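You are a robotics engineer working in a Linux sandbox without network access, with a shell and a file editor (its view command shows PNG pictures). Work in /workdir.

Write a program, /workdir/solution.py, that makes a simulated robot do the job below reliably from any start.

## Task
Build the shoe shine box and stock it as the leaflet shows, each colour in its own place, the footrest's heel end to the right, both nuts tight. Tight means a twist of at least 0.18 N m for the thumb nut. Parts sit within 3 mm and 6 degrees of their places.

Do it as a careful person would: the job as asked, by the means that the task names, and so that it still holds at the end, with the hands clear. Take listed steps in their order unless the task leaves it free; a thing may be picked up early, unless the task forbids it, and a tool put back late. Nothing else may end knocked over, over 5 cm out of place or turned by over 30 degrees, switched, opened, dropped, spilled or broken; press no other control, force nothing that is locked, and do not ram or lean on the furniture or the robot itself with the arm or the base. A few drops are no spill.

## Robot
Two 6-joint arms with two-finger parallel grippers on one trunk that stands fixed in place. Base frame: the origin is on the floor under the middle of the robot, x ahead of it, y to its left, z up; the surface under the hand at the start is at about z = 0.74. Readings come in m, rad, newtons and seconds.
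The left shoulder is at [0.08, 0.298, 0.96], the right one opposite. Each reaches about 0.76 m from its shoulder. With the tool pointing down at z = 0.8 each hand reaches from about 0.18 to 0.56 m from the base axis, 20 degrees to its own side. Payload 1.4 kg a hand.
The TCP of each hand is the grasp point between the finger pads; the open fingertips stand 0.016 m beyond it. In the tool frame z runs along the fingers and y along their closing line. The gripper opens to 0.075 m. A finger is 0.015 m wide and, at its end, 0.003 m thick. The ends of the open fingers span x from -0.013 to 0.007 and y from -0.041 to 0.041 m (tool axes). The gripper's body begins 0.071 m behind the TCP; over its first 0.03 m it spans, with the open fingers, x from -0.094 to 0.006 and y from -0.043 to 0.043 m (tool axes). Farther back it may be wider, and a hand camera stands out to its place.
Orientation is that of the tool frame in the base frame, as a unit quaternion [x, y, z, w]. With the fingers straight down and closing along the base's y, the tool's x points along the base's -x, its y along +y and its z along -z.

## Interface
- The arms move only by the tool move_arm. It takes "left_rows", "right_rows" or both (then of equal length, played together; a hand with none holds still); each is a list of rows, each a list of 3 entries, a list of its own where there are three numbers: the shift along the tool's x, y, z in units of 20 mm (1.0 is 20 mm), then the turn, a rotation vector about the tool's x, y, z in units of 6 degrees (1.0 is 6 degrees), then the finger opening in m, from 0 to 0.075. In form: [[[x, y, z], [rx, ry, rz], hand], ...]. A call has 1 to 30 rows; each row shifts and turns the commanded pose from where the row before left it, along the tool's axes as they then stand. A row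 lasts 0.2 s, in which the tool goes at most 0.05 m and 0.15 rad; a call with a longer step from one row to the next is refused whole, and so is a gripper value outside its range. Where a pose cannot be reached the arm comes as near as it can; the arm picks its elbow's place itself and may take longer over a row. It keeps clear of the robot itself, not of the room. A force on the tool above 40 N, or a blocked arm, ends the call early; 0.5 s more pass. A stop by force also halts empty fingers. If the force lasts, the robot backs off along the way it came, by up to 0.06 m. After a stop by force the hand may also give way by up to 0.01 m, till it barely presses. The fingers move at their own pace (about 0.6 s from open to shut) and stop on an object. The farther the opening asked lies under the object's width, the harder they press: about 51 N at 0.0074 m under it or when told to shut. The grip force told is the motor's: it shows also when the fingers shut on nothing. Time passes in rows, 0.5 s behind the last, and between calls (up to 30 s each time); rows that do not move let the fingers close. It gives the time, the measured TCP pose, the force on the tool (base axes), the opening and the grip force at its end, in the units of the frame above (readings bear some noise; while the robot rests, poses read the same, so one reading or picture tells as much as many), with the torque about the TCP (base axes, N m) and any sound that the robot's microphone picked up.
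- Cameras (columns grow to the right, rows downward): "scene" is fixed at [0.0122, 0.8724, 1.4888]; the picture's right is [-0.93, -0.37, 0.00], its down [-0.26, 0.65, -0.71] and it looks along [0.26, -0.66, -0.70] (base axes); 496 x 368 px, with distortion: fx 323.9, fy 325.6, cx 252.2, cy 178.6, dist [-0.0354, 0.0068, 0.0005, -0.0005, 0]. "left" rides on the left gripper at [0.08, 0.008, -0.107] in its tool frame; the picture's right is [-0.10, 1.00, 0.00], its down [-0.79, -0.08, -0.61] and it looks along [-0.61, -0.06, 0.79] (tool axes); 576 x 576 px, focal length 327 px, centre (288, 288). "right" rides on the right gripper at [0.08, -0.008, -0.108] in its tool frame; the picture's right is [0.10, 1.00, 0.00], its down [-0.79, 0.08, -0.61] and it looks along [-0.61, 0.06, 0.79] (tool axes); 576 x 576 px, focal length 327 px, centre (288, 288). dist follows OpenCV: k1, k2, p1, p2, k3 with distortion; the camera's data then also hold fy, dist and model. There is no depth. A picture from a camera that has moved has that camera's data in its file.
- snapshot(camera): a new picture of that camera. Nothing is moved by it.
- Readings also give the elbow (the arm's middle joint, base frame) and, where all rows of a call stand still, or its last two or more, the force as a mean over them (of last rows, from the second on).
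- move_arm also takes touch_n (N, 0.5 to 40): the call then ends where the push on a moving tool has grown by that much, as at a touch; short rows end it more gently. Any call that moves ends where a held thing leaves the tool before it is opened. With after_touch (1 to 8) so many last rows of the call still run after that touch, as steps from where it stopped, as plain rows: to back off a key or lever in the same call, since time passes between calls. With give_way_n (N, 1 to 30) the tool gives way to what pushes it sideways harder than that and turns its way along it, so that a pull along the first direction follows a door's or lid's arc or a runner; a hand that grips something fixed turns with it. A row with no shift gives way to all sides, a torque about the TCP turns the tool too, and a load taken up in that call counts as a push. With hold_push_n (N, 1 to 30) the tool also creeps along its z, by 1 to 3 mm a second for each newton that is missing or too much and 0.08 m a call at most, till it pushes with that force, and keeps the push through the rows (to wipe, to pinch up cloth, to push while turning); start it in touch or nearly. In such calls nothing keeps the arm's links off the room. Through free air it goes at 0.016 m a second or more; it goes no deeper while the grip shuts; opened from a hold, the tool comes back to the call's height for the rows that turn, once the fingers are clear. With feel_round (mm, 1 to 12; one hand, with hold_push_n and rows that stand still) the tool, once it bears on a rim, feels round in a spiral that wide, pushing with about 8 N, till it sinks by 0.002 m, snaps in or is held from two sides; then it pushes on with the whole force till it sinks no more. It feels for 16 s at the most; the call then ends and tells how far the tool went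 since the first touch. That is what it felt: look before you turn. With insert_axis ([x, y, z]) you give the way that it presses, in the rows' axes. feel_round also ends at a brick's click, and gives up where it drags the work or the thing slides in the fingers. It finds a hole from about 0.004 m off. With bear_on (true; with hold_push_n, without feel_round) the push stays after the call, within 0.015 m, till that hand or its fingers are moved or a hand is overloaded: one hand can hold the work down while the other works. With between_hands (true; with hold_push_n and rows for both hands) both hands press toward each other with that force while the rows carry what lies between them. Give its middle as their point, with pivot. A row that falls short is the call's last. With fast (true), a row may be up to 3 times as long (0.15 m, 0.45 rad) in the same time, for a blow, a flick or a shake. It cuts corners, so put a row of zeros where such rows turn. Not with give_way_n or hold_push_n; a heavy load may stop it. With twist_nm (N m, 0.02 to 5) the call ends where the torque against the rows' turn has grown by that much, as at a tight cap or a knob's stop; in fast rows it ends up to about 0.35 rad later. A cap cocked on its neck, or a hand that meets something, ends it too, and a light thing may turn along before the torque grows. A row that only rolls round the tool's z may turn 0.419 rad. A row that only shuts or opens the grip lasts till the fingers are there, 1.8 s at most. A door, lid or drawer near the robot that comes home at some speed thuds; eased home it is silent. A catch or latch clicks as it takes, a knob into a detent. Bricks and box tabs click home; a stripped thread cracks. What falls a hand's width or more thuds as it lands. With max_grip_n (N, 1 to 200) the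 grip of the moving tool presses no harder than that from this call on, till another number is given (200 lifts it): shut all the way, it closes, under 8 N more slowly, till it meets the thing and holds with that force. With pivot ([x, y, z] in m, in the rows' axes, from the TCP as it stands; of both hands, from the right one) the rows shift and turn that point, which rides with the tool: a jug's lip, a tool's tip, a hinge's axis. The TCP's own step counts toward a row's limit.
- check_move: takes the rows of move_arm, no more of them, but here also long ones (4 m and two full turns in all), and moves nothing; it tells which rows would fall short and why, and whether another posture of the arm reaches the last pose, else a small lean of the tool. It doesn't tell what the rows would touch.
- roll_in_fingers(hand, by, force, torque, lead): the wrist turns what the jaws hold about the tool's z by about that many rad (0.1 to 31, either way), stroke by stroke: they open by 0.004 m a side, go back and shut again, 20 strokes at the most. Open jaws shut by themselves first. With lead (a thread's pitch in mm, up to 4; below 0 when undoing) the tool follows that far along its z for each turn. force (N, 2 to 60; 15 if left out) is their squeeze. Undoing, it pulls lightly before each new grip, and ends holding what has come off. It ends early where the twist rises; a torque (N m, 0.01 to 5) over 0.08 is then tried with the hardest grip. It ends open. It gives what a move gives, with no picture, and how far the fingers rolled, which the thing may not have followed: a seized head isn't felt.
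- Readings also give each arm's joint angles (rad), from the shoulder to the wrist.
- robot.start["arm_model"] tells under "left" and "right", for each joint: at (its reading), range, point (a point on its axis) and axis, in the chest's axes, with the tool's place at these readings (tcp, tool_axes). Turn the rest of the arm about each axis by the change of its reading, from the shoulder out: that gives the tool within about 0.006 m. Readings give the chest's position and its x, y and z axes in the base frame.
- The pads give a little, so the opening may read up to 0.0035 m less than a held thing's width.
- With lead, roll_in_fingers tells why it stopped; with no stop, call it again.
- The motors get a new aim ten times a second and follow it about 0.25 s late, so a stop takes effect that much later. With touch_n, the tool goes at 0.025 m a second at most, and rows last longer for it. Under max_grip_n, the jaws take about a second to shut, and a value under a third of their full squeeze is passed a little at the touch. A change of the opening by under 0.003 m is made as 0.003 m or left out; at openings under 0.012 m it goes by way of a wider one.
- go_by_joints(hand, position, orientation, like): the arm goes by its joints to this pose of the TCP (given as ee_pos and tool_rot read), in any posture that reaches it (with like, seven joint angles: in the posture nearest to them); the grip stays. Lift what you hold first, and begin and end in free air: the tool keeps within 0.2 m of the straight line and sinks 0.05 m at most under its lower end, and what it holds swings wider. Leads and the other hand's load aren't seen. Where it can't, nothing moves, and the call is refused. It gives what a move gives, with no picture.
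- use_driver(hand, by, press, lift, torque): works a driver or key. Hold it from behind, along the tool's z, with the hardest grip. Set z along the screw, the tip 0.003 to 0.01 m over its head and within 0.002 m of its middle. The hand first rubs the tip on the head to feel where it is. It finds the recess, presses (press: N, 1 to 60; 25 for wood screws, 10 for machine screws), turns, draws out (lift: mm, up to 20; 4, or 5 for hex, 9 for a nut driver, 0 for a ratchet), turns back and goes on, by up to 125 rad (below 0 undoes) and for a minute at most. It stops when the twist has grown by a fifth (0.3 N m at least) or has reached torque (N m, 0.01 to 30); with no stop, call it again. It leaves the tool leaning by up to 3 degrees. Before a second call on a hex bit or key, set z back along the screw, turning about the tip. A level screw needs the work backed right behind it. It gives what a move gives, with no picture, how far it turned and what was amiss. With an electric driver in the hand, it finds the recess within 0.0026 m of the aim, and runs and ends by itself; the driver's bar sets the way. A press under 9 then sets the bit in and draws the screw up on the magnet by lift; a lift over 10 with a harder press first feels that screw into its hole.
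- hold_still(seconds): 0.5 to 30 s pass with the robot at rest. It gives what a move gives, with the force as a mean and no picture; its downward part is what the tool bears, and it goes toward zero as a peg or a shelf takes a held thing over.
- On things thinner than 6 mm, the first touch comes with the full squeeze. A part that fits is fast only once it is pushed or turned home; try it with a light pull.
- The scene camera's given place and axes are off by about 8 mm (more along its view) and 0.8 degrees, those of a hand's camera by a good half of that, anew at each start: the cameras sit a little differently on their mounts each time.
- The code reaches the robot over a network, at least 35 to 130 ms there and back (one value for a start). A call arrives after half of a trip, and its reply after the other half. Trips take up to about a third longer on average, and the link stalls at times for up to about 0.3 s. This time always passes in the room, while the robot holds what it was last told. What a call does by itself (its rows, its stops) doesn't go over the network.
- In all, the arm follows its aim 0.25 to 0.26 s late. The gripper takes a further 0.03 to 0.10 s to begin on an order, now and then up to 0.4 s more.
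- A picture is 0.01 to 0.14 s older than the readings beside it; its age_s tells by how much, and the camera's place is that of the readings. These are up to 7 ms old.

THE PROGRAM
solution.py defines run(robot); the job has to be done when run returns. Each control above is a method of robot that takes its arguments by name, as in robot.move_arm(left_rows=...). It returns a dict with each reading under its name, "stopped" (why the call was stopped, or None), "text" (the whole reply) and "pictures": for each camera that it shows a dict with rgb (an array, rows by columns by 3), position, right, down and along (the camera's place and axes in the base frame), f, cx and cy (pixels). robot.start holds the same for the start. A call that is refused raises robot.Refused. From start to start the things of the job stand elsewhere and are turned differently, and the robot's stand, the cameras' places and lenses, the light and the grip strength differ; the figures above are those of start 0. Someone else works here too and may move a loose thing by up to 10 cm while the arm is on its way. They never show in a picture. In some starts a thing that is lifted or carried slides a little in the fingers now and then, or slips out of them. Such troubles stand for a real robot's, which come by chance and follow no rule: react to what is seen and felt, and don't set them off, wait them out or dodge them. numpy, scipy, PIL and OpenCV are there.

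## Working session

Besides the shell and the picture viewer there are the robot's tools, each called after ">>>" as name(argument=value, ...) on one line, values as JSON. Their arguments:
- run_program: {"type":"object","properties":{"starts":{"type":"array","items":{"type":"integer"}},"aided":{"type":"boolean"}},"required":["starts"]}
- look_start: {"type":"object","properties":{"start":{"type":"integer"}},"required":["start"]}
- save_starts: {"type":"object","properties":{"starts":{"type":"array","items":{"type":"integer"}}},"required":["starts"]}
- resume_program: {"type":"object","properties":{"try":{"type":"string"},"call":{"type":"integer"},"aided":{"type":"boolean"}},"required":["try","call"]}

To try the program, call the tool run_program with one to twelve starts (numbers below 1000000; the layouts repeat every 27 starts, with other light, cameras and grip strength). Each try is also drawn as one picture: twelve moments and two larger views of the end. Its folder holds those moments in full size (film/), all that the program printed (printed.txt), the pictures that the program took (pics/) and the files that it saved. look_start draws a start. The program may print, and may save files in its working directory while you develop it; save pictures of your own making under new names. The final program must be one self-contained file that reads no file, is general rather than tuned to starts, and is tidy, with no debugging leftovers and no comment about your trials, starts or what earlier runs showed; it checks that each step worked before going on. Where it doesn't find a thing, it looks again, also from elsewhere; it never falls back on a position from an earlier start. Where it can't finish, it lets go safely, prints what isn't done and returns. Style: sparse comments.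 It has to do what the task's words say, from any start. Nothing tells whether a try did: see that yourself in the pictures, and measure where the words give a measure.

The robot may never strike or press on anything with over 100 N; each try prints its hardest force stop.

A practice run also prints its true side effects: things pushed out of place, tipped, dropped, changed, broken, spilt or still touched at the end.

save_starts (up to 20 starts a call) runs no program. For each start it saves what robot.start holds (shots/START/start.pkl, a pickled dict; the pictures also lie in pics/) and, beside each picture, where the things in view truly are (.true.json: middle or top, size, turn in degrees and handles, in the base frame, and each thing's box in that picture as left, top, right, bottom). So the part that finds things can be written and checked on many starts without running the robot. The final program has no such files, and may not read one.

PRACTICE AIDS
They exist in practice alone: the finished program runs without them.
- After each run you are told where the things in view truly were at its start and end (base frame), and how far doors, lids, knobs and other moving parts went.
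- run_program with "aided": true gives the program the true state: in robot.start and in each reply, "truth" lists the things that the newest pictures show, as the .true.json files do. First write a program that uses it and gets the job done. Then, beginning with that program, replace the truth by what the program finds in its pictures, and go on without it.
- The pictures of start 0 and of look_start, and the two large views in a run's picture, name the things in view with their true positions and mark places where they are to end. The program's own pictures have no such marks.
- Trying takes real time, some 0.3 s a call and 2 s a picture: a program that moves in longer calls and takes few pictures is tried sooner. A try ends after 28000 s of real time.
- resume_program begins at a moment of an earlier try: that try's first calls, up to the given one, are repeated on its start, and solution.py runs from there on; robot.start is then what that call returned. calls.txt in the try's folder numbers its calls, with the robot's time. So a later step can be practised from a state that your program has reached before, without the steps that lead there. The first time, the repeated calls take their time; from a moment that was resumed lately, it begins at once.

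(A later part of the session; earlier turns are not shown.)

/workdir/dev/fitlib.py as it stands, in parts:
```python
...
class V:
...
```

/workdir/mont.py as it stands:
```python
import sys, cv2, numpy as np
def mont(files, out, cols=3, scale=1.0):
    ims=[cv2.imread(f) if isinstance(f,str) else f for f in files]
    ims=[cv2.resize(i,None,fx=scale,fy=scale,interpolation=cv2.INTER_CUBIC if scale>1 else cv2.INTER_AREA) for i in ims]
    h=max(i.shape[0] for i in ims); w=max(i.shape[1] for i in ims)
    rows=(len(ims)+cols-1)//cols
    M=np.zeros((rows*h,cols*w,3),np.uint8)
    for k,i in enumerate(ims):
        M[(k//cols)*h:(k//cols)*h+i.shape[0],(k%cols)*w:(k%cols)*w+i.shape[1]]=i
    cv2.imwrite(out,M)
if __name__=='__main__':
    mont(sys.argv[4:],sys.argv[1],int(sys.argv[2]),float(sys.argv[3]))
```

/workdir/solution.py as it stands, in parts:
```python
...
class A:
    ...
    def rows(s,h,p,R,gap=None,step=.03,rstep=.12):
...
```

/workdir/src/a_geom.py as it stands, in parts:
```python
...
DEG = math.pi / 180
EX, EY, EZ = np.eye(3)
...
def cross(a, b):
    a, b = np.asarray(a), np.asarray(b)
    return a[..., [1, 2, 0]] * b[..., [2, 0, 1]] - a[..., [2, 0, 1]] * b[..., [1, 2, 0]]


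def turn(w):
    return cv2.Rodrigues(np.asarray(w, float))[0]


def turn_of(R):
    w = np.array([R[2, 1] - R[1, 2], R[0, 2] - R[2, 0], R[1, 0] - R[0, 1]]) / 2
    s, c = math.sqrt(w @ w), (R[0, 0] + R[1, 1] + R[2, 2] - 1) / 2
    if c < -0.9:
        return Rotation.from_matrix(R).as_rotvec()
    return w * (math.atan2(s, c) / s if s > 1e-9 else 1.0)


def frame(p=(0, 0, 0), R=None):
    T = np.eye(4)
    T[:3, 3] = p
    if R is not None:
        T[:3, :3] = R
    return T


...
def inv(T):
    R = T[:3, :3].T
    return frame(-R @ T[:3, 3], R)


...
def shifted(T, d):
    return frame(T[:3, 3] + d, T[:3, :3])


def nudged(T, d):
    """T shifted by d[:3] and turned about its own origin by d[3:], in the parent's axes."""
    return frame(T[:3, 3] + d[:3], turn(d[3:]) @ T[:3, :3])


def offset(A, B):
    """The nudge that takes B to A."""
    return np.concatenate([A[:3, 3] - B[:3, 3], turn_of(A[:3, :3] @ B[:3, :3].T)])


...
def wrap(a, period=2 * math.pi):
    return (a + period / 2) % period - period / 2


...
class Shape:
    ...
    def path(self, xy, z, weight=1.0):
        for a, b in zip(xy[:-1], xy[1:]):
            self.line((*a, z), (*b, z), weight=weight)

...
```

View /workdir/tmp/a.png

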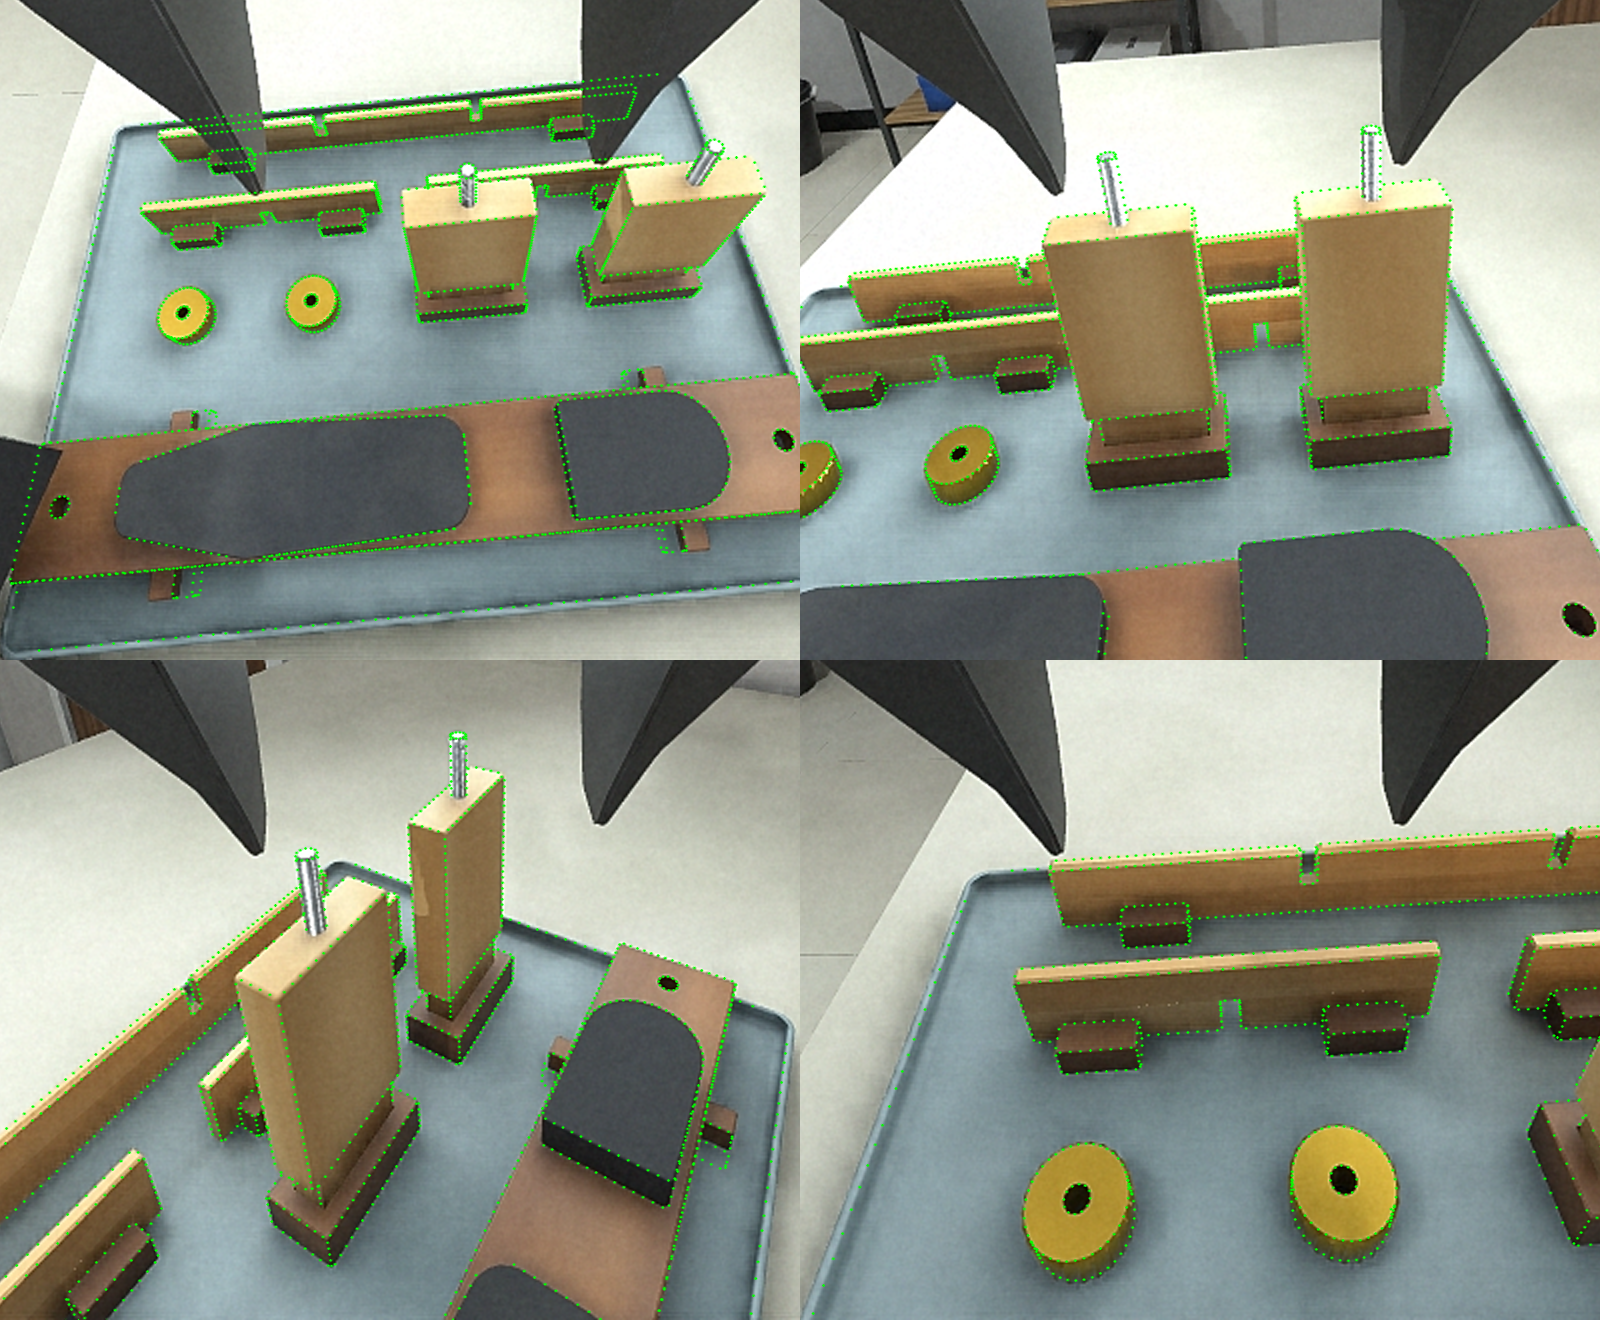

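View /workdir/tmp/b.png

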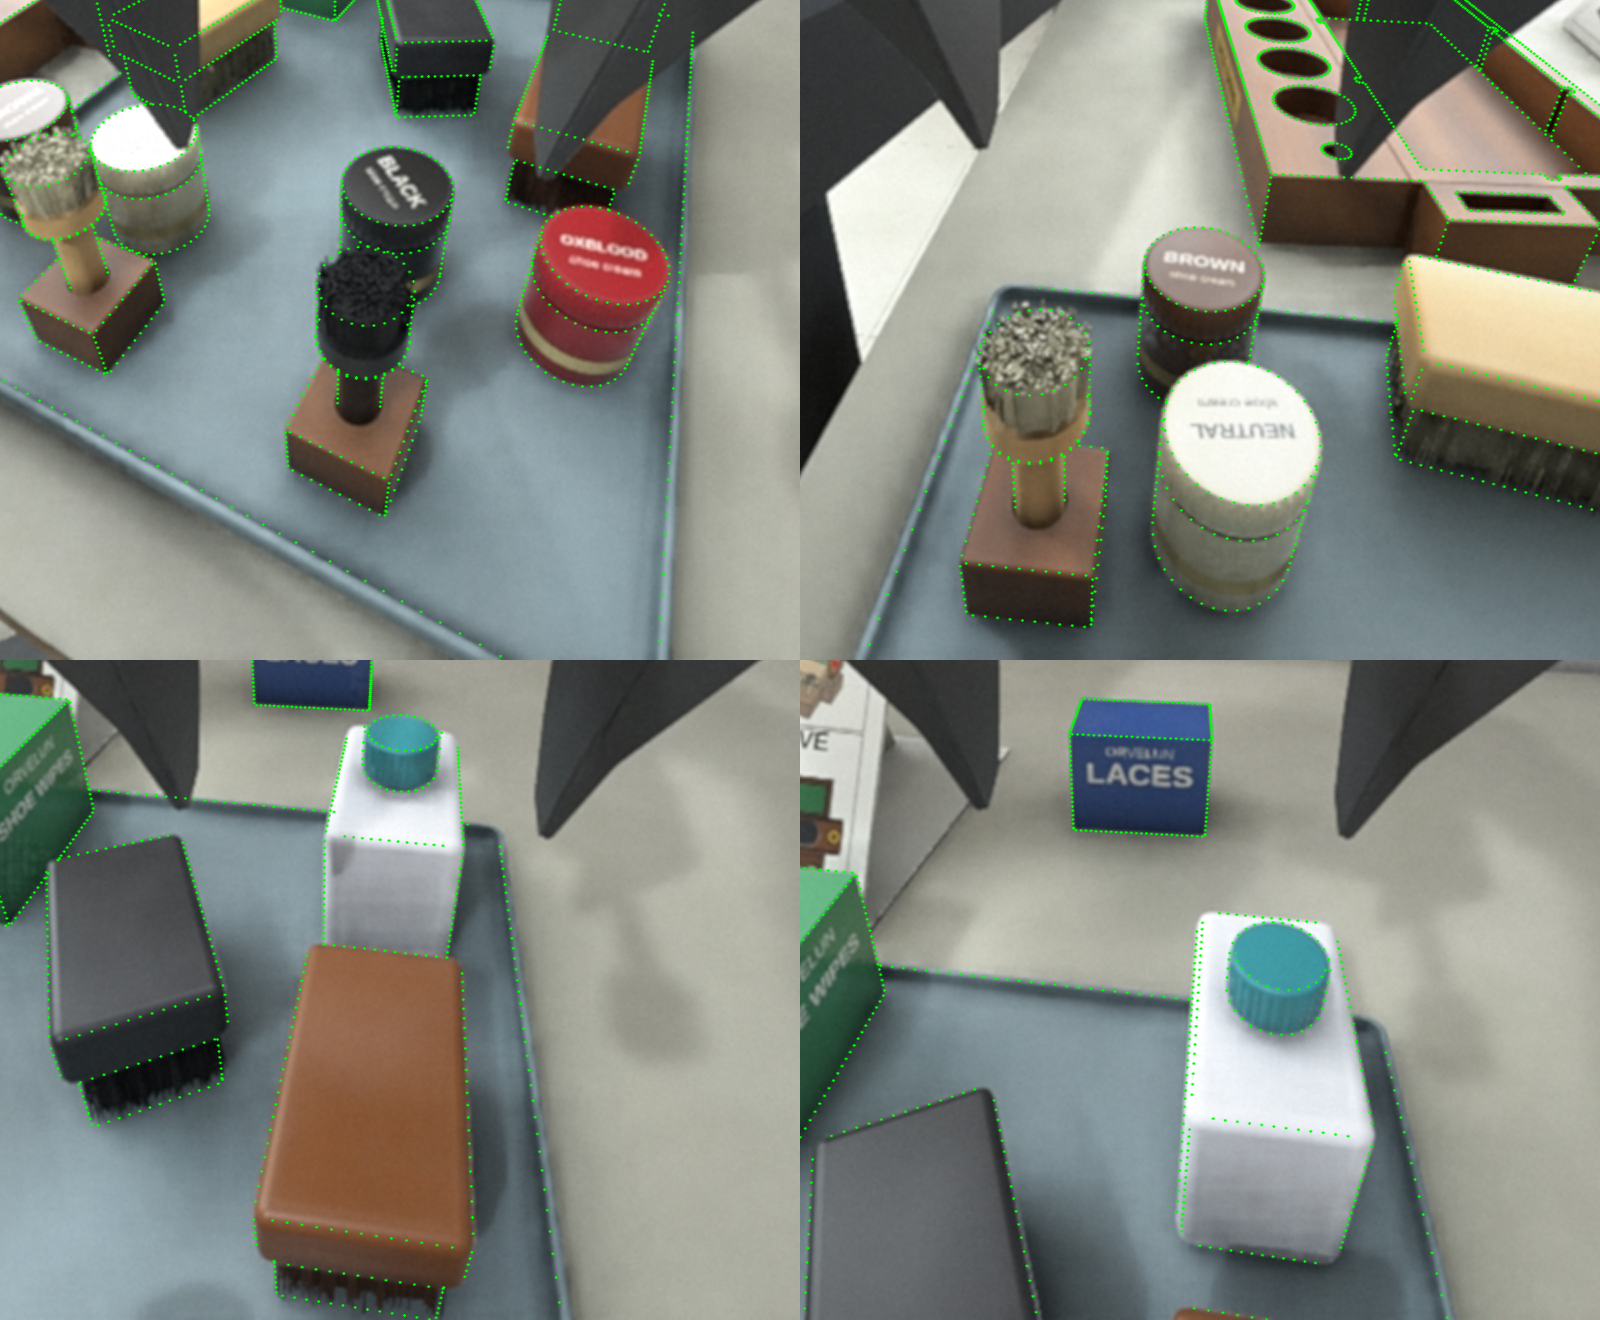

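```bash
cd /workdir; export OMP_NUM_THREADS=1 OPENBLAS_NUM_THREADS=1; cat > /tmp/t.py <<'E'
exec(open('/workdir/dev/fitlib.py').read())
d=pickle.load(open('runs/007_start7/cal_left3.pkl','rb'))
for k,v in d.items():
    if k=='pictures': print({a:b for a,b in v['left'].items() if a!='rgb'})
    else: print(k,v)
for n in range(0,40,3):
    s=pickle.load(open(f'shots/{n}/start.pkl','rb'));print(n,s['chest position'],s['chest axes'],s['left_ee_pos'],s['right_ee_pos'],s['pictures']['left']['f'],s['pictures']['right']['f'])
print(s['arm_model']['left'])
E
python3 /tmp/t.py; grep -n "" runs/007_start7/calls.txt | head -5
```

```text
stopped None
text clock: 42.6
left_ee_pos: [0.4013, -0.0268, 0.925]
left_tool_rot: [0.095, 0.957, 0.052, 0.27]
left_force: [1.5, -1.9, 0.4]
left_torque: [0.01, 0.01, -0.01]
left_finger_gap: 0.0751
left_finger_force: 0.1
left_joint angles: [0.869, 0.623, 0.0, 1.251, 0.925, 2.019, 0.593]
left_elbow: [0.1719, 0.1668, 1.1741]
right_ee_pos: [0.1916, -0.4949, 1.0]
right_tool_rot: [0.422, 0.907, 0.001, -0.011]
right_force: [-1.6, 1.8, -0.5]
right_torque: [0.02, 0.02, -0.02]
right_finger_gap: 0.0751
right_finger_force: 0.1
right_joint angles: [-0.955, 0.047, 0.0, 1.703, 1.414, 1.581, -0.084]
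right_elbow: [0.0792, -0.326, 1.2242]
left joints allow a turn about the tool's z of: [2.793, -1.396]
chest position: [-0.0001, 0.0002, 0.96]
chest axes: [[1.0, 0.0, 0.0], [0.0, 1.0, 0.0], [0.0, 0.0, 1.0]]
clock 42.6
left_ee_pos [0.4013, -0.0268, 0.925]
left_tool_rot [0.095, 0.957, 0.052, 0.27]
left_force [1.5, -1.9, 0.4]
left_torque [0.01, 0.01, -0.01]
left_finger_gap 0.0751
left_finger_force 0.1
left_joint angles [0.869, 0.623, 0.0, 1.251, 0.925, 2.019, 0.593]
left_elbow [0.1719, 0.1668, 1.1741]
right_ee_pos [0.1916, -0.4949, 1.0]
right_tool_rot [0.422, 0.907, 0.001, -0.011]
right_force [-1.6, 1.8, -0.5]
right_torque [0.02, 0.02, -0.02]
right_finger_gap 0.0751
right_finger_force 0.1
right_joint angles [-0.955, 0.047, 0.0, 1.703, 1.414, 1.581, -0.084]
right_elbow [0.0792, -0.326, 1.2242]
left joints allow a turn about the tool's z of [2.793, -1.396]
chest position [-0.0001, 0.0002, 0.96]
chest axes [[1.0, 0.0, 0.0], [0.0, 1.0, 0.0], [0.0, 0.0, 1.0]]
truth [{'name': 'shine box', 'centre': [0.506, -0.013, 0.76], 'size': [0.332, 0.194, 0.04], 'yaw': -90.0, 'tilt': 0, 'foot_top_z': [0.74, 0.78]}, {'name': 'long divider', 'centre': [0.517, 0.439, 0.761], 'size': [0.269, 0.005, 0.031], 'yaw': 176.0, 'tilt': 0, 'foot_top_z': [0.746, 0.777]}, {'name': 'short divider', 'centre': [0.439, 0.399, 0.761], 'size': [0.005, 0.123, 0.031], 'yaw': -94.0, 'tilt': 0, 'foot_top_z': [0.746, 0.777]}, {'name': 'upright', 'centre': [0.54, 0.343, 0.814], 'size': [0.016, 0.05, 0.137], 'yaw': -94.0, 'tilt': 0, 'foot_top_z': [0.746, 0.883]}, {'name': 'short divider', 'centre': [0.589, 0.39, 0.761], 'size': [0.005, 0.123, 0.031], 'yaw': -94.0, 'tilt': 0, 'foot_top_z': [0.746, 0.777]}, {'name': 'upright', 'centre': [0.625, 0.337, 0.814], 'size': [0.016, 0.05, 0.137], 'yaw': -94.0, 'tilt': 0, 'foot_top_z':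 [0.746, 0.883]}, {'name': 'footrest', 'centre': [0.486, 0.251, 0.767], 'size': [0.336, 0.05, 0.026], 'yaw': 0.0, 'tilt': 0, 'foot_top_z': [0.754, 0.78]}, {'name': 'cream jar', 'centre': [0.302, -0.357, 0.767], 'size': [0.04, 0.04, 0.046], 'yaw': 4.0, 'tilt': 0, 'foot_top_z': [0.744, 0.79]}, {'name': 'cream jar', 'centre': [0.34, -0.221, 0.767], 'size': [0.04, 0.04, 0.046], 'yaw': -115.0, 'tilt': 0, 'foot_top_z': [0.744, 0.79]}, {'name': 'cream jar', 'centre': [0.303, -0.428, 0.767], 'size': [0.04, 0.04, 0.046], 'yaw': -90.0, 'tilt': 0, 'foot_top_z': [0.744, 0.79]}, {'name': 'cream jar', 'centre': [0.327, -0.29, 0.767], 'size': [0.04, 0.04, 0.046], 'yaw': -65.0, 'tilt': 0, 'foot_top_z': [0.744, 0.79]}, {'name': 'dauber', 'centre': [0.247, -0.362, 0.785], 'size': [0.024, 0.024, 0.078], 'yaw': 80.0, 'tilt': 0, 'foot_top_z': [0.746, 0.824]}, {'name': 'dauber', 'centre': [0.271, -0.23, 0.783], 'size': [0.024, 0.024, 0.078], 'yaw': 122.0, 'tilt': 0, 'foot_top_z': [0.744, 0.822]}, {'name': 'shine brush', 'centre': [0.409, -0.34, 0.768], 'size': [0.078, 0.048, 0.048], 'yaw': -10.0, 'tilt': 0, 'foot_top_z': [0.744, 0.792]}, {'name': 'shine brush', 'centre': [0.394, -0.427, 0.768], 'size': [0.078, 0.048, 0.048], 'yaw': -10.0, 'tilt': 0, 'foot_top_z': [0.744, 0.792]}, {'name': 'shine brush', 'centre': [0.424, -0.253, 0.768], 'size': [0.078, 0.048, 0.048], 'yaw': -10.0, 'tilt': 0, 'foot_top_z': [0.744, 0.792]}]
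{'position': array([ 0.2795, -0.0078,  0.9772]), 'right': array([0.2359, 0.9506, 0.2019]), 'down': array([ 0.3251, -0.273 ,  0.9055]), 'along': array([ 0.9158, -0.148 , -0.3733]), 'f': 327.0, 'cx': 288.0, 'cy': 288.0, 'age_s': 0.028}
hand left
q0 [ 0.578  0.958  0.497  1.285  1.386 -0.862]
0 [0.0, -0.0001, 0.96] [[1.0, 0.0, 0.0], [0.0, 1.0, 0.0], [0.0, 0.0, 1.0]] [0.2784, 0.2784, 0.9671] [0.3139, -0.3533, 0.9641] 327.0 327.0
3 [-0.0, 0.0001, 0.96] [[1.0, 0.0, 0.0], [0.0, 1.0, 0.0], [0.0, 0.0, 1.0]] [0.2903, 0.4185, 0.9657] [0.3204, -0.2302, 1.013] 327.0 327.0
6 [0.0, -0.0, 0.9598] [[1.0, 0.0002, 0.0], [-0.0002, 1.0, 0.0], [0.0, 0.0, 1.0]] [0.3195, 0.0916, 0.9682] [0.249, -0.4811, 1.0181] 327.0 327.0
9 [0.0001, 0.0001, 0.9601] [[1.0, 0.0, 0.0], [0.0, 1.0, 0.0], [0.0, 0.0, 1.0]] [0.3102, 0.1256, 0.9686] [0.273, -0.4513, 0.9908] 327.0 327.0
12 [0.0001, 0.0001, 0.9599] [[1.0, -0.0004, 0.0], [0.0004, 1.0, 0.0], [0.0, 0.0, 1.0]] [0.2723, 0.0316, 0.9687] [0.2864, -0.271, 0.9672] 327.0 327.0
15 [0.0001, -0.0001, 0.96] [[1.0, -0.0002, 0.0], [0.0002, 1.0, 0.0], [0.0, 0.0, 1.0]] [0.3151, 0.107, 0.969] [0.3458, -0.1919, 0.9682] 327.0 327.0
18 [-0.0001, -0.0002, 0.9601] [[1.0, -0.0003, 0.0], [0.0003, 1.0, 0.0], [0.0, 0.0, 1.0]] [0.2603, 0.075, 1.0099] [0.2497, -0.4755, 0.9667] 327.0 327.0
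21 [0.0001, -0.0, 0.9599] [[1.0, -0.0004, 0.0], [0.0004, 1.0, 0.0], [0.0, 0.0, 1.0]] [0.2818, 0.4375, 1.0037] [0.3432, -0.1937, 0.968] 327.0 327.0
24 [0.0, -0.0001, 0.9599] [[1.0, -0.0002, 0.0], [0.0002, 1.0, 0.0], [0.0, 0.0, 1.0]] [0.3428, 0.272, 0.9676] [0.2904, -0.4156, 0.9645] 327.0 327.0
27 [0.0, -0.0002, 0.96] [[1.0, 0.0, 0.0], [0.0, 1.0, 0.0], [0.0, 0.0, 1.0]] [0.3058, 0.3501, 0.9673] [0.3158, -0.353, 0.9648] 327.0 327.0
30 [-0.0, 0.0, 0.9602] [[1.0, 0.0, 0.0], [0.0, 1.0, 0.0], [0.0, 0.0, 1.0]] [0.272, 0.0357, 0.9686] [0.2847, -0.1747, 1.0] 327.0 327.0
33 [0.0, -0.0, 0.96] [[1.0, 0.0002, 0.0], [-0.0002, 1.0, 0.0], [0.0, 0.0, 1.0]] [0.2622, 0.0812, 1.0063] [0.2492, -0.4816, 0.9662] 327.0 327.0
36 [0.0, 0.0, 0.9599] [[1.0, 0.0, 0.0], [0.0, 1.0, 0.0], [0.0, 0.0, 1.0]] [0.2963, 0.1532, 0.9685] [0.2732, -0.4499, 1.0189] 327.0 327.0
39 [-0.0001, -0.0001, 0.9599] [[1.0, -0.0004, 0.0], [0.0004, 1.0, 0.0], [0.0, 0.0, 1.0]] [0.2723, 0.0308, 0.9687] [0.3145, -0.295, 0.9672] 327.0 327.0
{'at': [0.81385, 0.37926, 0.0, 1.41511, 1.33919, 1.579, 0.80721], 'range': [[-2.58309, 3.01942], [-1.53589, 2.05949], [0.0, 0.0], [0.03491, 3.05433], [-1.53589, 1.53589], [0.03491, 3.10669], [-2.05949, 2.05949]], 'point': [[0.06, 0.3, -0.0409], [0.0737, 0.2854, 0.0], [0.0737, 0.2854, 0.0], [0.1408, 0.2144, 0.2452], [0.314, 0.0311, 0.2494], [0.3416, 0.0019, 0.1757], [0.3149, 0.0306, 0.1401]], 'axis': [[0.0, 0.0, -1.0], [0.7269, 0.6867, 0.0], [0.0, 0.0, 0.0], [0.7269, 0.6867, 0.0], [0.7269, 0.6867, 0.0], [0.6867, -0.7269, 0.008], [-0.0115, 0.0002, 0.9999]], 'slides': [False, False, False, False, False, False, False], 'tcp': [0.2724, 0.0309, 0.0086], 'tool_axes': [[-0.9999, 0.0066, -0.0115], [0.0066, 1.0, -0.0001], [0.0115, -0.0002, -0.9999]]}
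1:1 1.3 s move_arm
2:2 3.9 s move_arm
3:3 4.8 s move_arm
4:4 7.6 s move_arm
5:5 8.4 s move_arm
```

```bash
cd /workdir; export OMP_NUM_THREADS=1 OPENBLAS_NUM_THREADS=1; cat > src/c_arm.py <<'E'


# ---------------------------------------------------------------- arm geometry

UPPER, FORE, WRIST, NOSE, CRANK = 0.264, (0.245, 0.06), 0.074, 0.1663, 0.044
LIMIT = np.array([[-1.7, -1.536, -1.536, -1.536, -1.536, -2.059], [1.7, 2.059, 1.483, 1.536, 1.536, 2.059]])
FLANGE = np.array([[0, 0, 1], [0, 1, 0], [-1, 0, 0.0]])
DOWN = np.diag([-1.0, 1.0, -1.0])


def about(axis, angles):
    i, j = (axis + 1) % 3, (axis + 2) % 3
    R = np.zeros(np.shape(angles) + (3, 3))
    R[..., axis, axis] = 1
    R[..., i, i] = R[..., j, j] = np.cos(angles)
    R[..., j, i] = np.sin(angles)
    R[..., i, j] = -R[..., j, i]
    return R


def chain(q):
    """Tool poses, joint points and joint axes for joint angles (..., 6), from the foot of the arm."""
    R1 = about(2, q[..., 0])
    R2, R3, R4 = (R1 @ about(1, q[..., 1:k].sum(-1)) for k in (2, 3, 4))
    R5 = R4 @ about(2, q[..., 4])
    R6 = R5 @ about(0, q[..., 5])
    shoulder = 0.02 * R1[..., 0]
    elbow = shoulder + UPPER * R2[..., 2]
    wrist = elbow + FORE[0] * R3[..., 0] + FORE[1] * R3[..., 2]
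    knuckle = wrist + WRIST * R4[..., 0]
    T = np.zeros(q.shape[:-1] + (4, 4))
    T[..., :3, :3], T[..., :3, 3], T[..., 3, 3] = R6 @ FLANGE, knuckle + NOSE * R6[..., 0] - CRANK * R6[..., 2], 1
    points = np.stack([0 * shoulder, shoulder, elbow, wrist, knuckle, knuckle], -2)
    axes = np.stack([R1[..., 2], R1[..., 1], R1[..., 1], R1[..., 1], R4[..., 2], R5[..., 0]], -2)
    return T, points, axes


def solve_chain(T):
    """Joint angles for tool poses (..., 4, 4), and the room left to the nearest limit (below zero: none)."""
    R, a = T[..., :3, :3], T[..., :3, 2]
    k = T[..., :3, 3] - NOSE * a - CRANK * R[..., 0]
    q1 = np.arctan2(k[..., 1], k[..., 0])
    c, s = np.cos(q1), np.sin(q1)
    q5 = np.arcsin(np.clip(c * a[..., 1] - s * a[..., 0], -1, 1))
    dip = wrap(np.arctan2(-a[..., 2], c * a[..., 0] + s * a[..., 1]) - 1) + 1
    x, z = np.hypot(k[..., 0], k[..., 1]) - 0.02 - WRIST * np.cos(dip), k[..., 2] + WRIST * np.sin(dip)
    fore = math.hypot(*FORE)
    bend = (x * x + z * z - UPPER ** 2 - fore ** 2) / (2 * UPPER * fore)
    angle = np.arccos(np.clip(bend, -1, 1))
    q2 = np.arctan2(x, z) - np.arctan2(fore * np.sin(angle), UPPER + fore * np.cos(angle))
    q3 = angle - math.atan2(*FORE)
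    rest = np.swapaxes(about(2, q1) @ about(1, dip) @ about(2, q5), -1, -2) @ R
    q = np.stack([q1, q2, q3, dip - q2 - q3, q5, np.arctan2(rest[..., 2, 1], rest[..., 1, 1])], -1)
    room = np.minimum(q - LIMIT[0], LIMIT[1] - q).min(-1)
    return q, np.minimum(room, np.where(bend < 1, angle - 0.3, 0.7 - bend))


def gravity(T, points, axes):
    """Rough torques that the arm's own weight puts on its joints."""
    hand = T[..., :3, 3] - 0.1 * T[..., :3, 2] - CRANK * T[..., :3, 0]
    mid = (points[..., 1:3, :] + points[..., 2:4, :]) / 2
    torque = np.zeros(points.shape[:-1])
    for at, mass, last in ((mid[..., 0, :], 1.3, 2), (mid[..., 1, :], 1.0, 3), (points[..., 4, :], 0.7, 4), (hand, 0.8, 6)):
        lever = at[..., None, :] - points[..., :last, :]
        torque[..., :last] += 9.81 * mass * cross(axes[..., :last, :], lever)[..., 2] * -1
    return torque
E
cat > /tmp/t.py <<'E'
exec(open('/workdir/dev/fitlib.py').read());exec(open('src/c_arm.py').read())
for h,s in(('left',1),('right',-1)):
  E=[];Ms=[]
  for n in range(40):
    st=pickle.load(open(f'shots/{n}/start.pkl','rb'));m=st['arm_model'][h];a=np.array(m['at'])[[0,1,3,4,5,6]]
    q=np.array([-s*a[0],a[1],a[2]-np.pi/2,a[3],s*(a[4]-np.pi/2),-s*a[5]]);T=chain(q)[0];q2,room=solve_chain(T);assert np.abs(q-q2).max()<1e-9
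    T[:3,3]+=[.06,.3*s,0];E.append(offset(frame(m['tcp'],np.array(m['tool_axes']).T),T))
    T[2,3]+=.96;v=V({**st,'hand':h});Ms.append(inv(T)@v.T)
  print(np.mean(E,0)*1e3,np.std(E,0)*1e3);o=np.array([offset(M,Ms[0]) for M in Ms]);M=nudged(Ms[0],o.mean(0));print(M[:3,3].round(5)*1e3,turn_of(M[:3,:3])*1e3,o.std(0)*1e3)
  E=[];F=[]
  for f in glob.glob(f'runs/007_start*/cal_{h}*.pkl'):
    v=V(f);a=np.array(v.d[h+'_joint angles'])[[0,1,3,4,5,6]];q=np.array([-s*a[0],a[1],a[2]-np.pi/2,a[3],s*(a[4]-np.pi/2),-s*a[5]])
    F0=frame([.06,.3*s,.96]);E.append(solve_chain(inv(F0)@v.T@inv(M))[0]-q);F.append(offset(frame(v.d[h+'_ee_pos'],Rotation.from_quat(v.d[h+'_tool_rot']).as_matrix()),F0@chain(q)[0]))
  print(np.mean(E,0)*1e3,np.std(E,0)*1e3);print(np.mean(F,0)*1e3,np.std(F,0)*1e3)
E
python3 /tmp/t.py
```

```text
[ 0.0041  0.0064 -0.0161  0.0112  0.0096  0.0059] [0.0336 0.0326 0.0357 0.0617 0.0797 0.0843]
[  79.42    7.93 -107.3 ] [-496.676  -547.4046 1601.4334] [0.3627 0.1192 0.2946 0.9156 1.0775 0.9377]
[-0.1328  0.4809 -0.7922  0.8329  0.3443  0.2709] [0.9003 1.3603 2.4795 1.9095 1.286  1.2865]
[-0.0015  0.0057 -0.0134  0.1356  0.0046  0.1515] [0.2476 0.2541 0.281  1.0288 1.0513 1.0355]
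[ 0.0012  0.003   0.004   0.0061 -0.0115 -0.0124] [0.035  0.0319 0.0337 0.0621 0.0815 0.0763]
[  80.19   -7.8  -106.87] [-533.8058 -483.8414 1415.2103] [0.2137 0.1132 0.2169 0.9515 1.0286 0.9849]
[-0.2155  1.5462 -1.5966 -0.1607  0.4491  0.3128] [1.5461 2.6057 3.9952 2.2347 1.4149 1.6669]
[-0.0107  0.0069  0.0165  0.0009  0.0358  0.1014] [0.2724 0.2901 0.2597 1.0346 1.131  1.1647]
```

```bash
cd /workdir; export OMP_NUM_THREADS=1 OPENBLAS_NUM_THREADS=1; cat > /tmp/t.py <<'E'
import pickle,numpy as np,cv2,sys
sys.path.insert(0,'/workdir')
from mont import mont
ims=[]
for n in range(27):
    st=pickle.load(open(f'shots/{n}/start.pkl','rb'))
    for h in('left','right'):
        i=np.ascontiguousarray(st['pictures'][h]['rgb'][:380,:,::-1][::-1,::-1]);cv2.putText(i,f'{n}{h[0]}',(250,40),0,1.2,(0,255,255),2);ims.append(i)
mont(ims,'tmp/a.png',8,.4)
E
python3 /tmp/t.py
```

```text
(no output)
```

View /workdir/tmp/a.png

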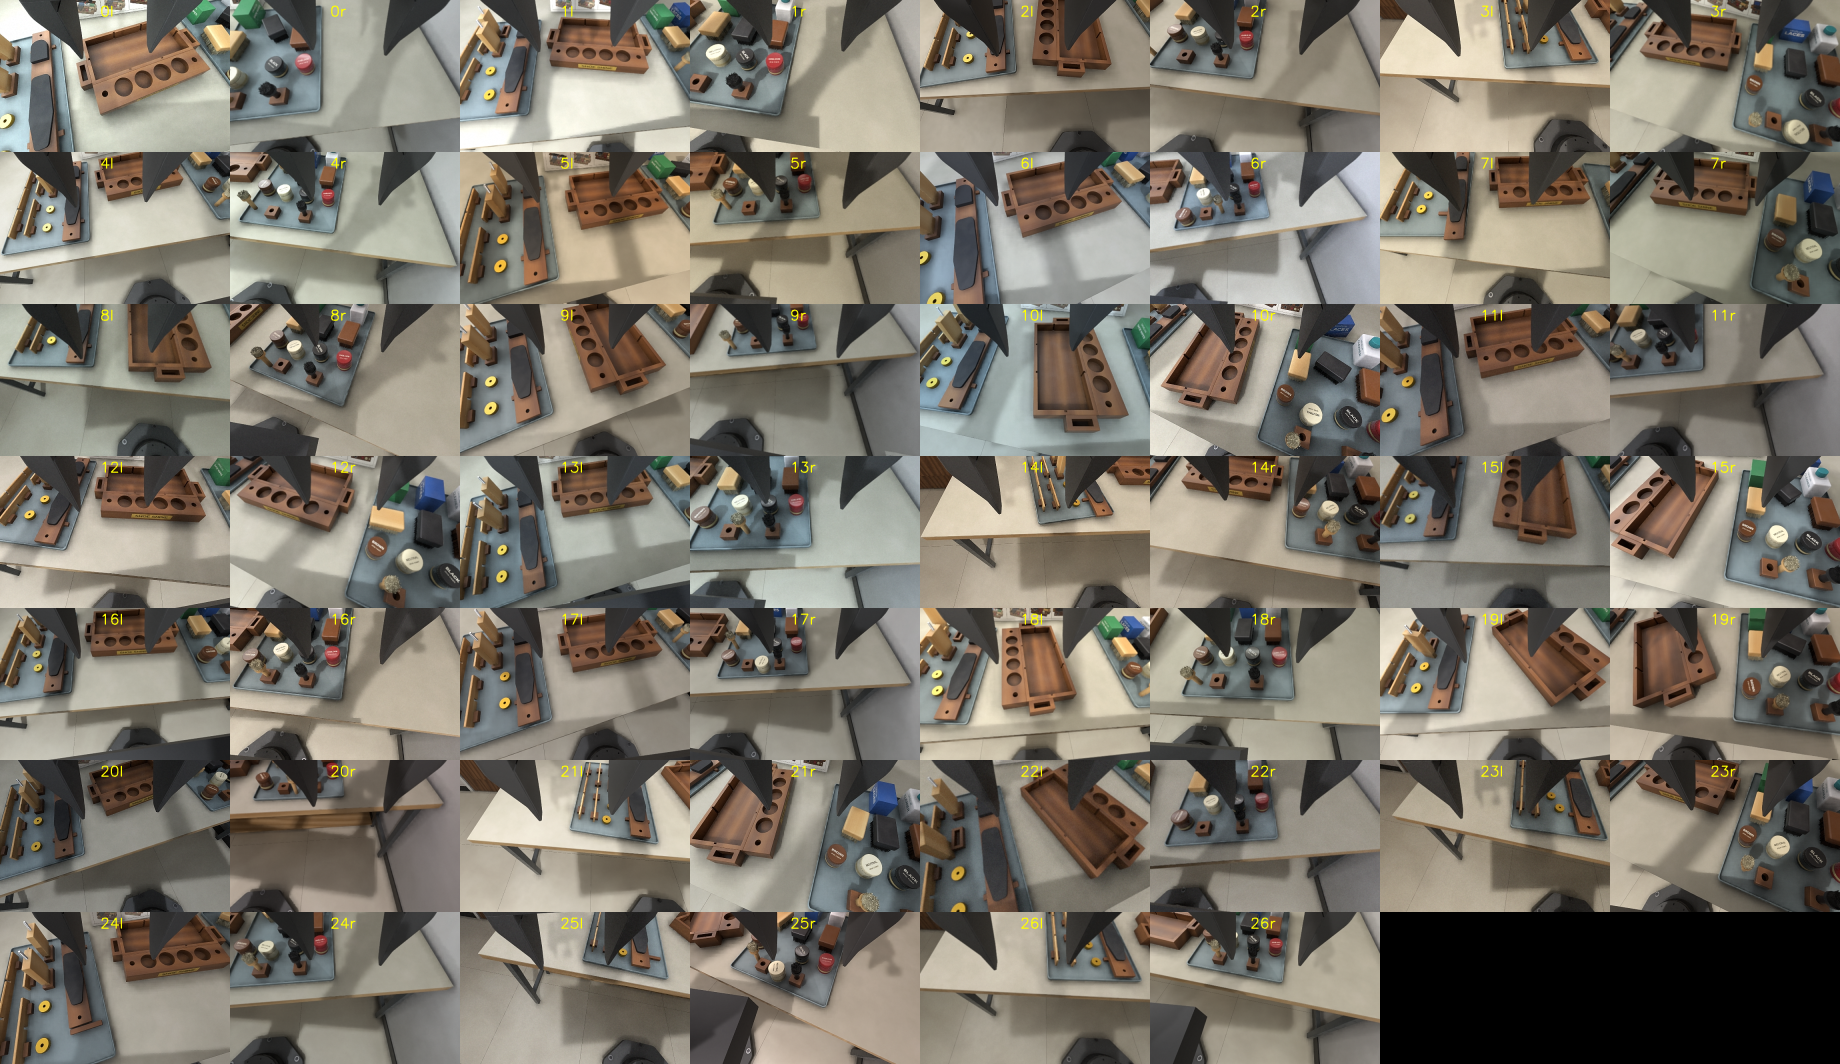

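```bash
cd /workdir; export OMP_NUM_THREADS=1 OPENBLAS_NUM_THREADS=1; cat > dev/e1.py <<'E'
import pickle
np.set_printoptions(precision=1,suppress=True,linewidth=200)
def down(x,y,z,yaw=0,pitch=0,roll=0): return frame((x,y,z),turn(EZ*yaw*DEG)@turn(-EY*pitch*DEG)@turn(EX*roll*DEG)@DOWN)
class A:
    def __init__(s,robot,h):
        s.r=robot;s.h=h;s.s=1 if h=='left' else -1;s.F=frame((.06,.3*s.s,.96));s.last=robot.start;s.c=s.q();s.gap=.075
    def q(s):
        a=np.array(s.last[s.h+'_joint angles'])[[0,1,3,4,5,6]];k=s.s
        return np.array([-k*a[0],a[1],a[2]-np.pi/2,a[3],k*(a[4]-np.pi/2),-k*a[5]])
    def ik(s,T):
        q,room=solve_chain(inv(s.F)@T);assert room>0,(q,room);return q
    def joints(s,T):
        s.last=s.r.go_by_joints(hand=s.h,position=[float(x) for x in T[:3,3]],orientation=[float(x) for x in Rotation.from_matrix(T[:3,:3]).as_quat()]);s.c=s.ik(T)
    def play(s,qs,**k):
        T=chain(np.array([s.c]+list(qs)))[0];rows=[]
        for a,b in zip(T[:-1],T[1:]):
            D=inv(a)@b;rows.append([(D[:3,3]/.02).tolist(),(turn_of(D[:3,:3])/6/DEG).tolist(),s.gap])
        for i in range(0,len(rows),30): s.last=s.r.move_arm(**{s.h+'_rows':rows[i:i+30]},**k)
        s.c=np.array(qs[-1])
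    def path(s,q,step=.06):
        n=int(np.abs(q-s.c).max()/step)+1;return list(s.c+np.outer(np.arange(1,n+1)/n,q-s.c))
    def go(s,T): q=s.ik(T);s.play(s.path(q,.05)+[q])
def run(robot):
    L,R=A(robot,'left'),A(robot,'right');log=[]
    def snap(a,name):
        d=dict(robot.hold_still(seconds=.5));d['pictures']=robot.snapshot(camera=a.h)['pictures'];d['hand']=a.h;pickle.dump(d,open(name+'.pkl','wb'))
    for a in(L,R): a.joints(down(.27,.3*a.s,1.0));print(a.last['clock'],(a.q()-a.c)*1e3)
    for a in(L,R):
        for i,g in enumerate((.075,.06,.045,.03,.015,0,.075)):
            a.gap=g;a.play([a.c]);snap(a,f'own_{a.h}{i}')
    i=0
    for TR,TLs in((down(.36,-.10,1.0,70,35),[down(.40,.13,.97,y) for y in(-130,-90,-45,0,45,80)]),(down(.40,-.12,.98,80,70),[down(.42,.10,.97,y) for y in(80,45,0,-45,-90,-130)])):
        R.go(TR)
        for TL in TLs:
            L.go(TL);snap(R,f'oth{i}');i+=1
    R.go(down(.27,-.3,1.0));L.go(down(.3,.3,1.0))
    rng=np.random.default_rng(0);d0=np.array([5,13,10,7,7,7])*1e-3
    for n in range(12):
        for a in(L,R):
            while 1:
                T=down(rng.uniform(.25,.55),a.s*rng.uniform(.12,.45),rng.uniform(.92,.98),rng.uniform(-90,90)-20*a.s,rng.uniform(0,25),rng.uniform(-10,10))
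                q,room=solve_chain(inv(a.F)@T)
                if room>.1: break
            if n%3==0: q0=a.q();a.joints(T);log.append((a.h,'gj',q0,a.c.copy(),a.q()))
            else: q0=a.q();a.play(a.path(q,.05)+[q]);log.append((a.h,'go',q0,a.c.copy(),a.q()))
            q0=a.q();a.last=robot.hold_still(seconds=1);log.append((a.h,'still',q0,a.c.copy(),a.q()))
            for sg in(1,-1):
                q0=a.q();qq=q+sg*.03*rng.choice([-1,1],6)*(1 if sg==1 else 0);a.play([(qq+a.c)/2,qq,qq]);log.append((a.h,'step',q0,a.c.copy(),a.q()))
            for rep in(1,2):
                q0=a.q();a.play([q+d0*k for k in(2.2,-1.9,1.65,-1.45,1.3,-1.15,1,-.85,.7) for _ in range(rep)]+[q]);log.append((a.h,f'dith{rep}',q0,a.c.copy(),a.q()))
    pickle.dump(log,open('log.pkl','wb'))
    R.go(down(.27,-.3,1.0));L.joints(down(.33,.05,.9));L.gap=0;L.play([L.c]);L.go(down(.33,.05,.79))
    def st(t): print(t,L.last['stopped'],np.array(L.last['left_ee_pos'])*1e3,L.last['left_force'],(L.q()-L.c)*1e3,L.last['clock'])
    st('above');qs=[L.ik(down(.33,.05,z)) for z in np.arange(.785,.70,-.005)];L.play(qs,touch_n=3);st('touch');print(L.last['text'][:300])
    L.c=L.q();L.play([L.c]);st('rest')
    for k in range(4):
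        T=L.F@chain(L.c)[0];L.play([L.ik(shifted(T,EZ*.008))]*2);st('up')
    L.joints(down(.33,.05,.9));L.go(down(.33,.05,.79))
    for z in np.arange(.78,.715,-.01): L.go(down(.33,.05,z));st(f'press {z:.3f}')
    L.go(down(.33,.05,.9));st('free')
E
cat src/a_geom.py src/c_arm.py dev/e1.py > solution.py; python3 - <<'E'
exec(open('solution.py').read())
for T,s in [(down(.36,-.10,1.0,70,35),-1),(down(.40,-.12,.98,80,70),-1)]+[(down(.40,.13,.97,y),1) for y in(-130,-90,-45,0,45,80)]+[(down(.42,.1,.97,y),1) for y in(-130,80)]:
    print(solve_chain(inv(frame((.06,.3*s,.96)))@T))
E
```

```text
(array([ 0.5,  0. ,  0.2,  0.9,  0.4, -0.6]), np.float64(0.6669815618132011))
(array([ 0.1,  0.1,  0.5,  0.3,  1.1, -0.8]), np.float64(0.4236611377394097))
(array([-0.6,  0.4, -0.2,  1.4,  0. ,  1.7]), np.float64(0.18135605974608615))
(array([-0.6,  0.5, -0.4,  1.4,  0. ,  1. ]), np.float64(0.12311018032767373))
(array([-0.5,  0.6, -0.5,  1.5,  0. ,  0.3]), np.float64(0.06766957160015608))
(array([-0.4,  0.6, -0.5,  1.5,  0. , -0.4]), np.float64(0.07431253069897137))
(array([-0.4,  0.5, -0.3,  1.4,  0. , -1.1]), np.float64(0.1356787287188641))
(array([-0.3,  0.4, -0.2,  1.4,  0. , -1.7]), np.float64(0.18520467874277546))
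(array([-0.6,  0.5, -0.4,  1.4,  0. ,  1.7]), np.float64(0.11329446244731267))
(array([-0.4,  0.5, -0.3,  1.4,  0. , -1.8]), np.float64(0.12804510276836711))
```

>>> run_program(starts=[7], aided=true)

```text
start 7: the program crashed; ended at 79 s after 71 calls; force stops 0; side effects: none; picture: runs/008_start7/film.png
truly, at the start (base frame, m): shine box middle [0.506, -0.013, 0.76], turned -90.0 degrees; long divider middle [0.517, 0.439, 0.761], turned 176.0 degrees; short divider middle [0.439, 0.399, 0.761], turned -94.0 degrees; upright middle [0.54, 0.343, 0.814], turned -94.0 degrees; short divider middle [0.589, 0.39, 0.761], turned -94.0 degrees; upright middle [0.625, 0.337, 0.814], turned -94.0 degrees; footrest middle [0.486, 0.251, 0.767], turned 0.0 degrees; cream jar middle [0.302, -0.357, 0.767], turned 4.0 degrees; cream jar middle [0.34, -0.221, 0.767], turned -115.0 degrees; cream jar middle [0.303, -0.428, 0.767], turned -90.0 degrees; cream jar middle [0.327, -0.29, 0.767], turned -65.0 degrees; dauber middle [0.247, -0.362, 0.785], turned 80.0 degrees; dauber middle [0.271, -0.23, 0.783], turned 122.0 degrees; shine brush middle [0.409, -0.34, 0.768], turned -10.0 degrees; shine brush middle [0.424, -0.253, 0.768], turned -10.0 degrees; lace box middle [0.516, -0.359, 0.776], turned -10.0 degrees
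truly, at the end (base frame, m): shine box middle [0.506, -0.013, 0.76], turned -90.0 degrees; long divider middle [0.517, 0.439, 0.761], turned 176.0 degrees; short divider middle [0.439, 0.399, 0.761], turned -94.0 degrees; upright middle [0.54, 0.343, 0.814], turned -94.0 degrees; short divider middle [0.589, 0.39, 0.761], turned -94.0 degrees; upright middle [0.625, 0.337, 0.814], turned -94.0 degrees; footrest middle [0.486, 0.251, 0.767], turned 0.0 degrees; cream jar middle [0.34, -0.221, 0.767], turned -115.0 degrees; shine brush middle [0.409, -0.34, 0.768], turned -10.0 degrees; shine brush middle [0.394, -0.427, 0.768], turned -10.0 degrees; shine brush middle [0.424, -0.253, 0.768], turned -10.0 degrees; lace box middle [0.516, -0.359, 0.776], turned -10.0 degrees; wipes box middle [0.7, -0.29, 0.772], turned 71.0 degrees; cleaner flask middle [0.501, -0.446, 0.785], turned -10.0 degrees; thumb nut middle [0.461, 0.348, 0.75], turned 86.0 degrees; thumb nut middle [0.413, 0.358, 0.75], turned -103.0 degrees
1.1 [-3.  11.  -9.9  2.4  2.2 -5. ]
2.2 [  5.    9.   -7.9 -13.6  -3.2   9. ]
Traceback (most recent call last):
  File "solution.py", line 308, in run
    L.go(TL);snap(R,f'oth{i}');i+=1
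    ~~~~^^^^
  File "solution.py", line 295, in go
    def go(s,T): q=s.ik(T);s.play(s.path(q,.05)+[q])
                   ~~~~^^^
  File "solution.py", line 284, in ik
    q,room=solve_chain(inv(s.F)@T);assert room>0,(q,room);return q
                                          ^^^^^^
AssertionError: (array([-0.5,  0.8, -0.8,  1.6,  0. , -0.5]), np.float64(-0.04980686312503879))
```

```bash
cd /workdir; sed -i 's/down(.42,.10,.97,y)/down(.41,.13,.95,y)/; s/down(.40,-.12,.98,80,70)/down(.39,-.10,.96,80,70)/' dev/e1.py; cat src/a_geom.py src/c_arm.py dev/e1.py > solution.py; python3 - <<'E'
exec(open('solution.py').read())
for T,s in [(down(.39,-.10,.96,80,70),-1)]+[(down(.41,.13,.95,y),1) for y in(-130,-90,-45,0,45,80)]+[(down(.33,.05,z),1) for z in (.9,.7)]:
    print(solve_chain(inv(frame((.06,.3*s,.96)))@T)[1])
E
```

```text
0.46926363521334236
0.2460552136690859
0.18446767355391303
0.12637863925559012
0.13211214086443723
0.19552166224971268
0.24846110580478165
0.39436746182347027
1.0160837102318276
```

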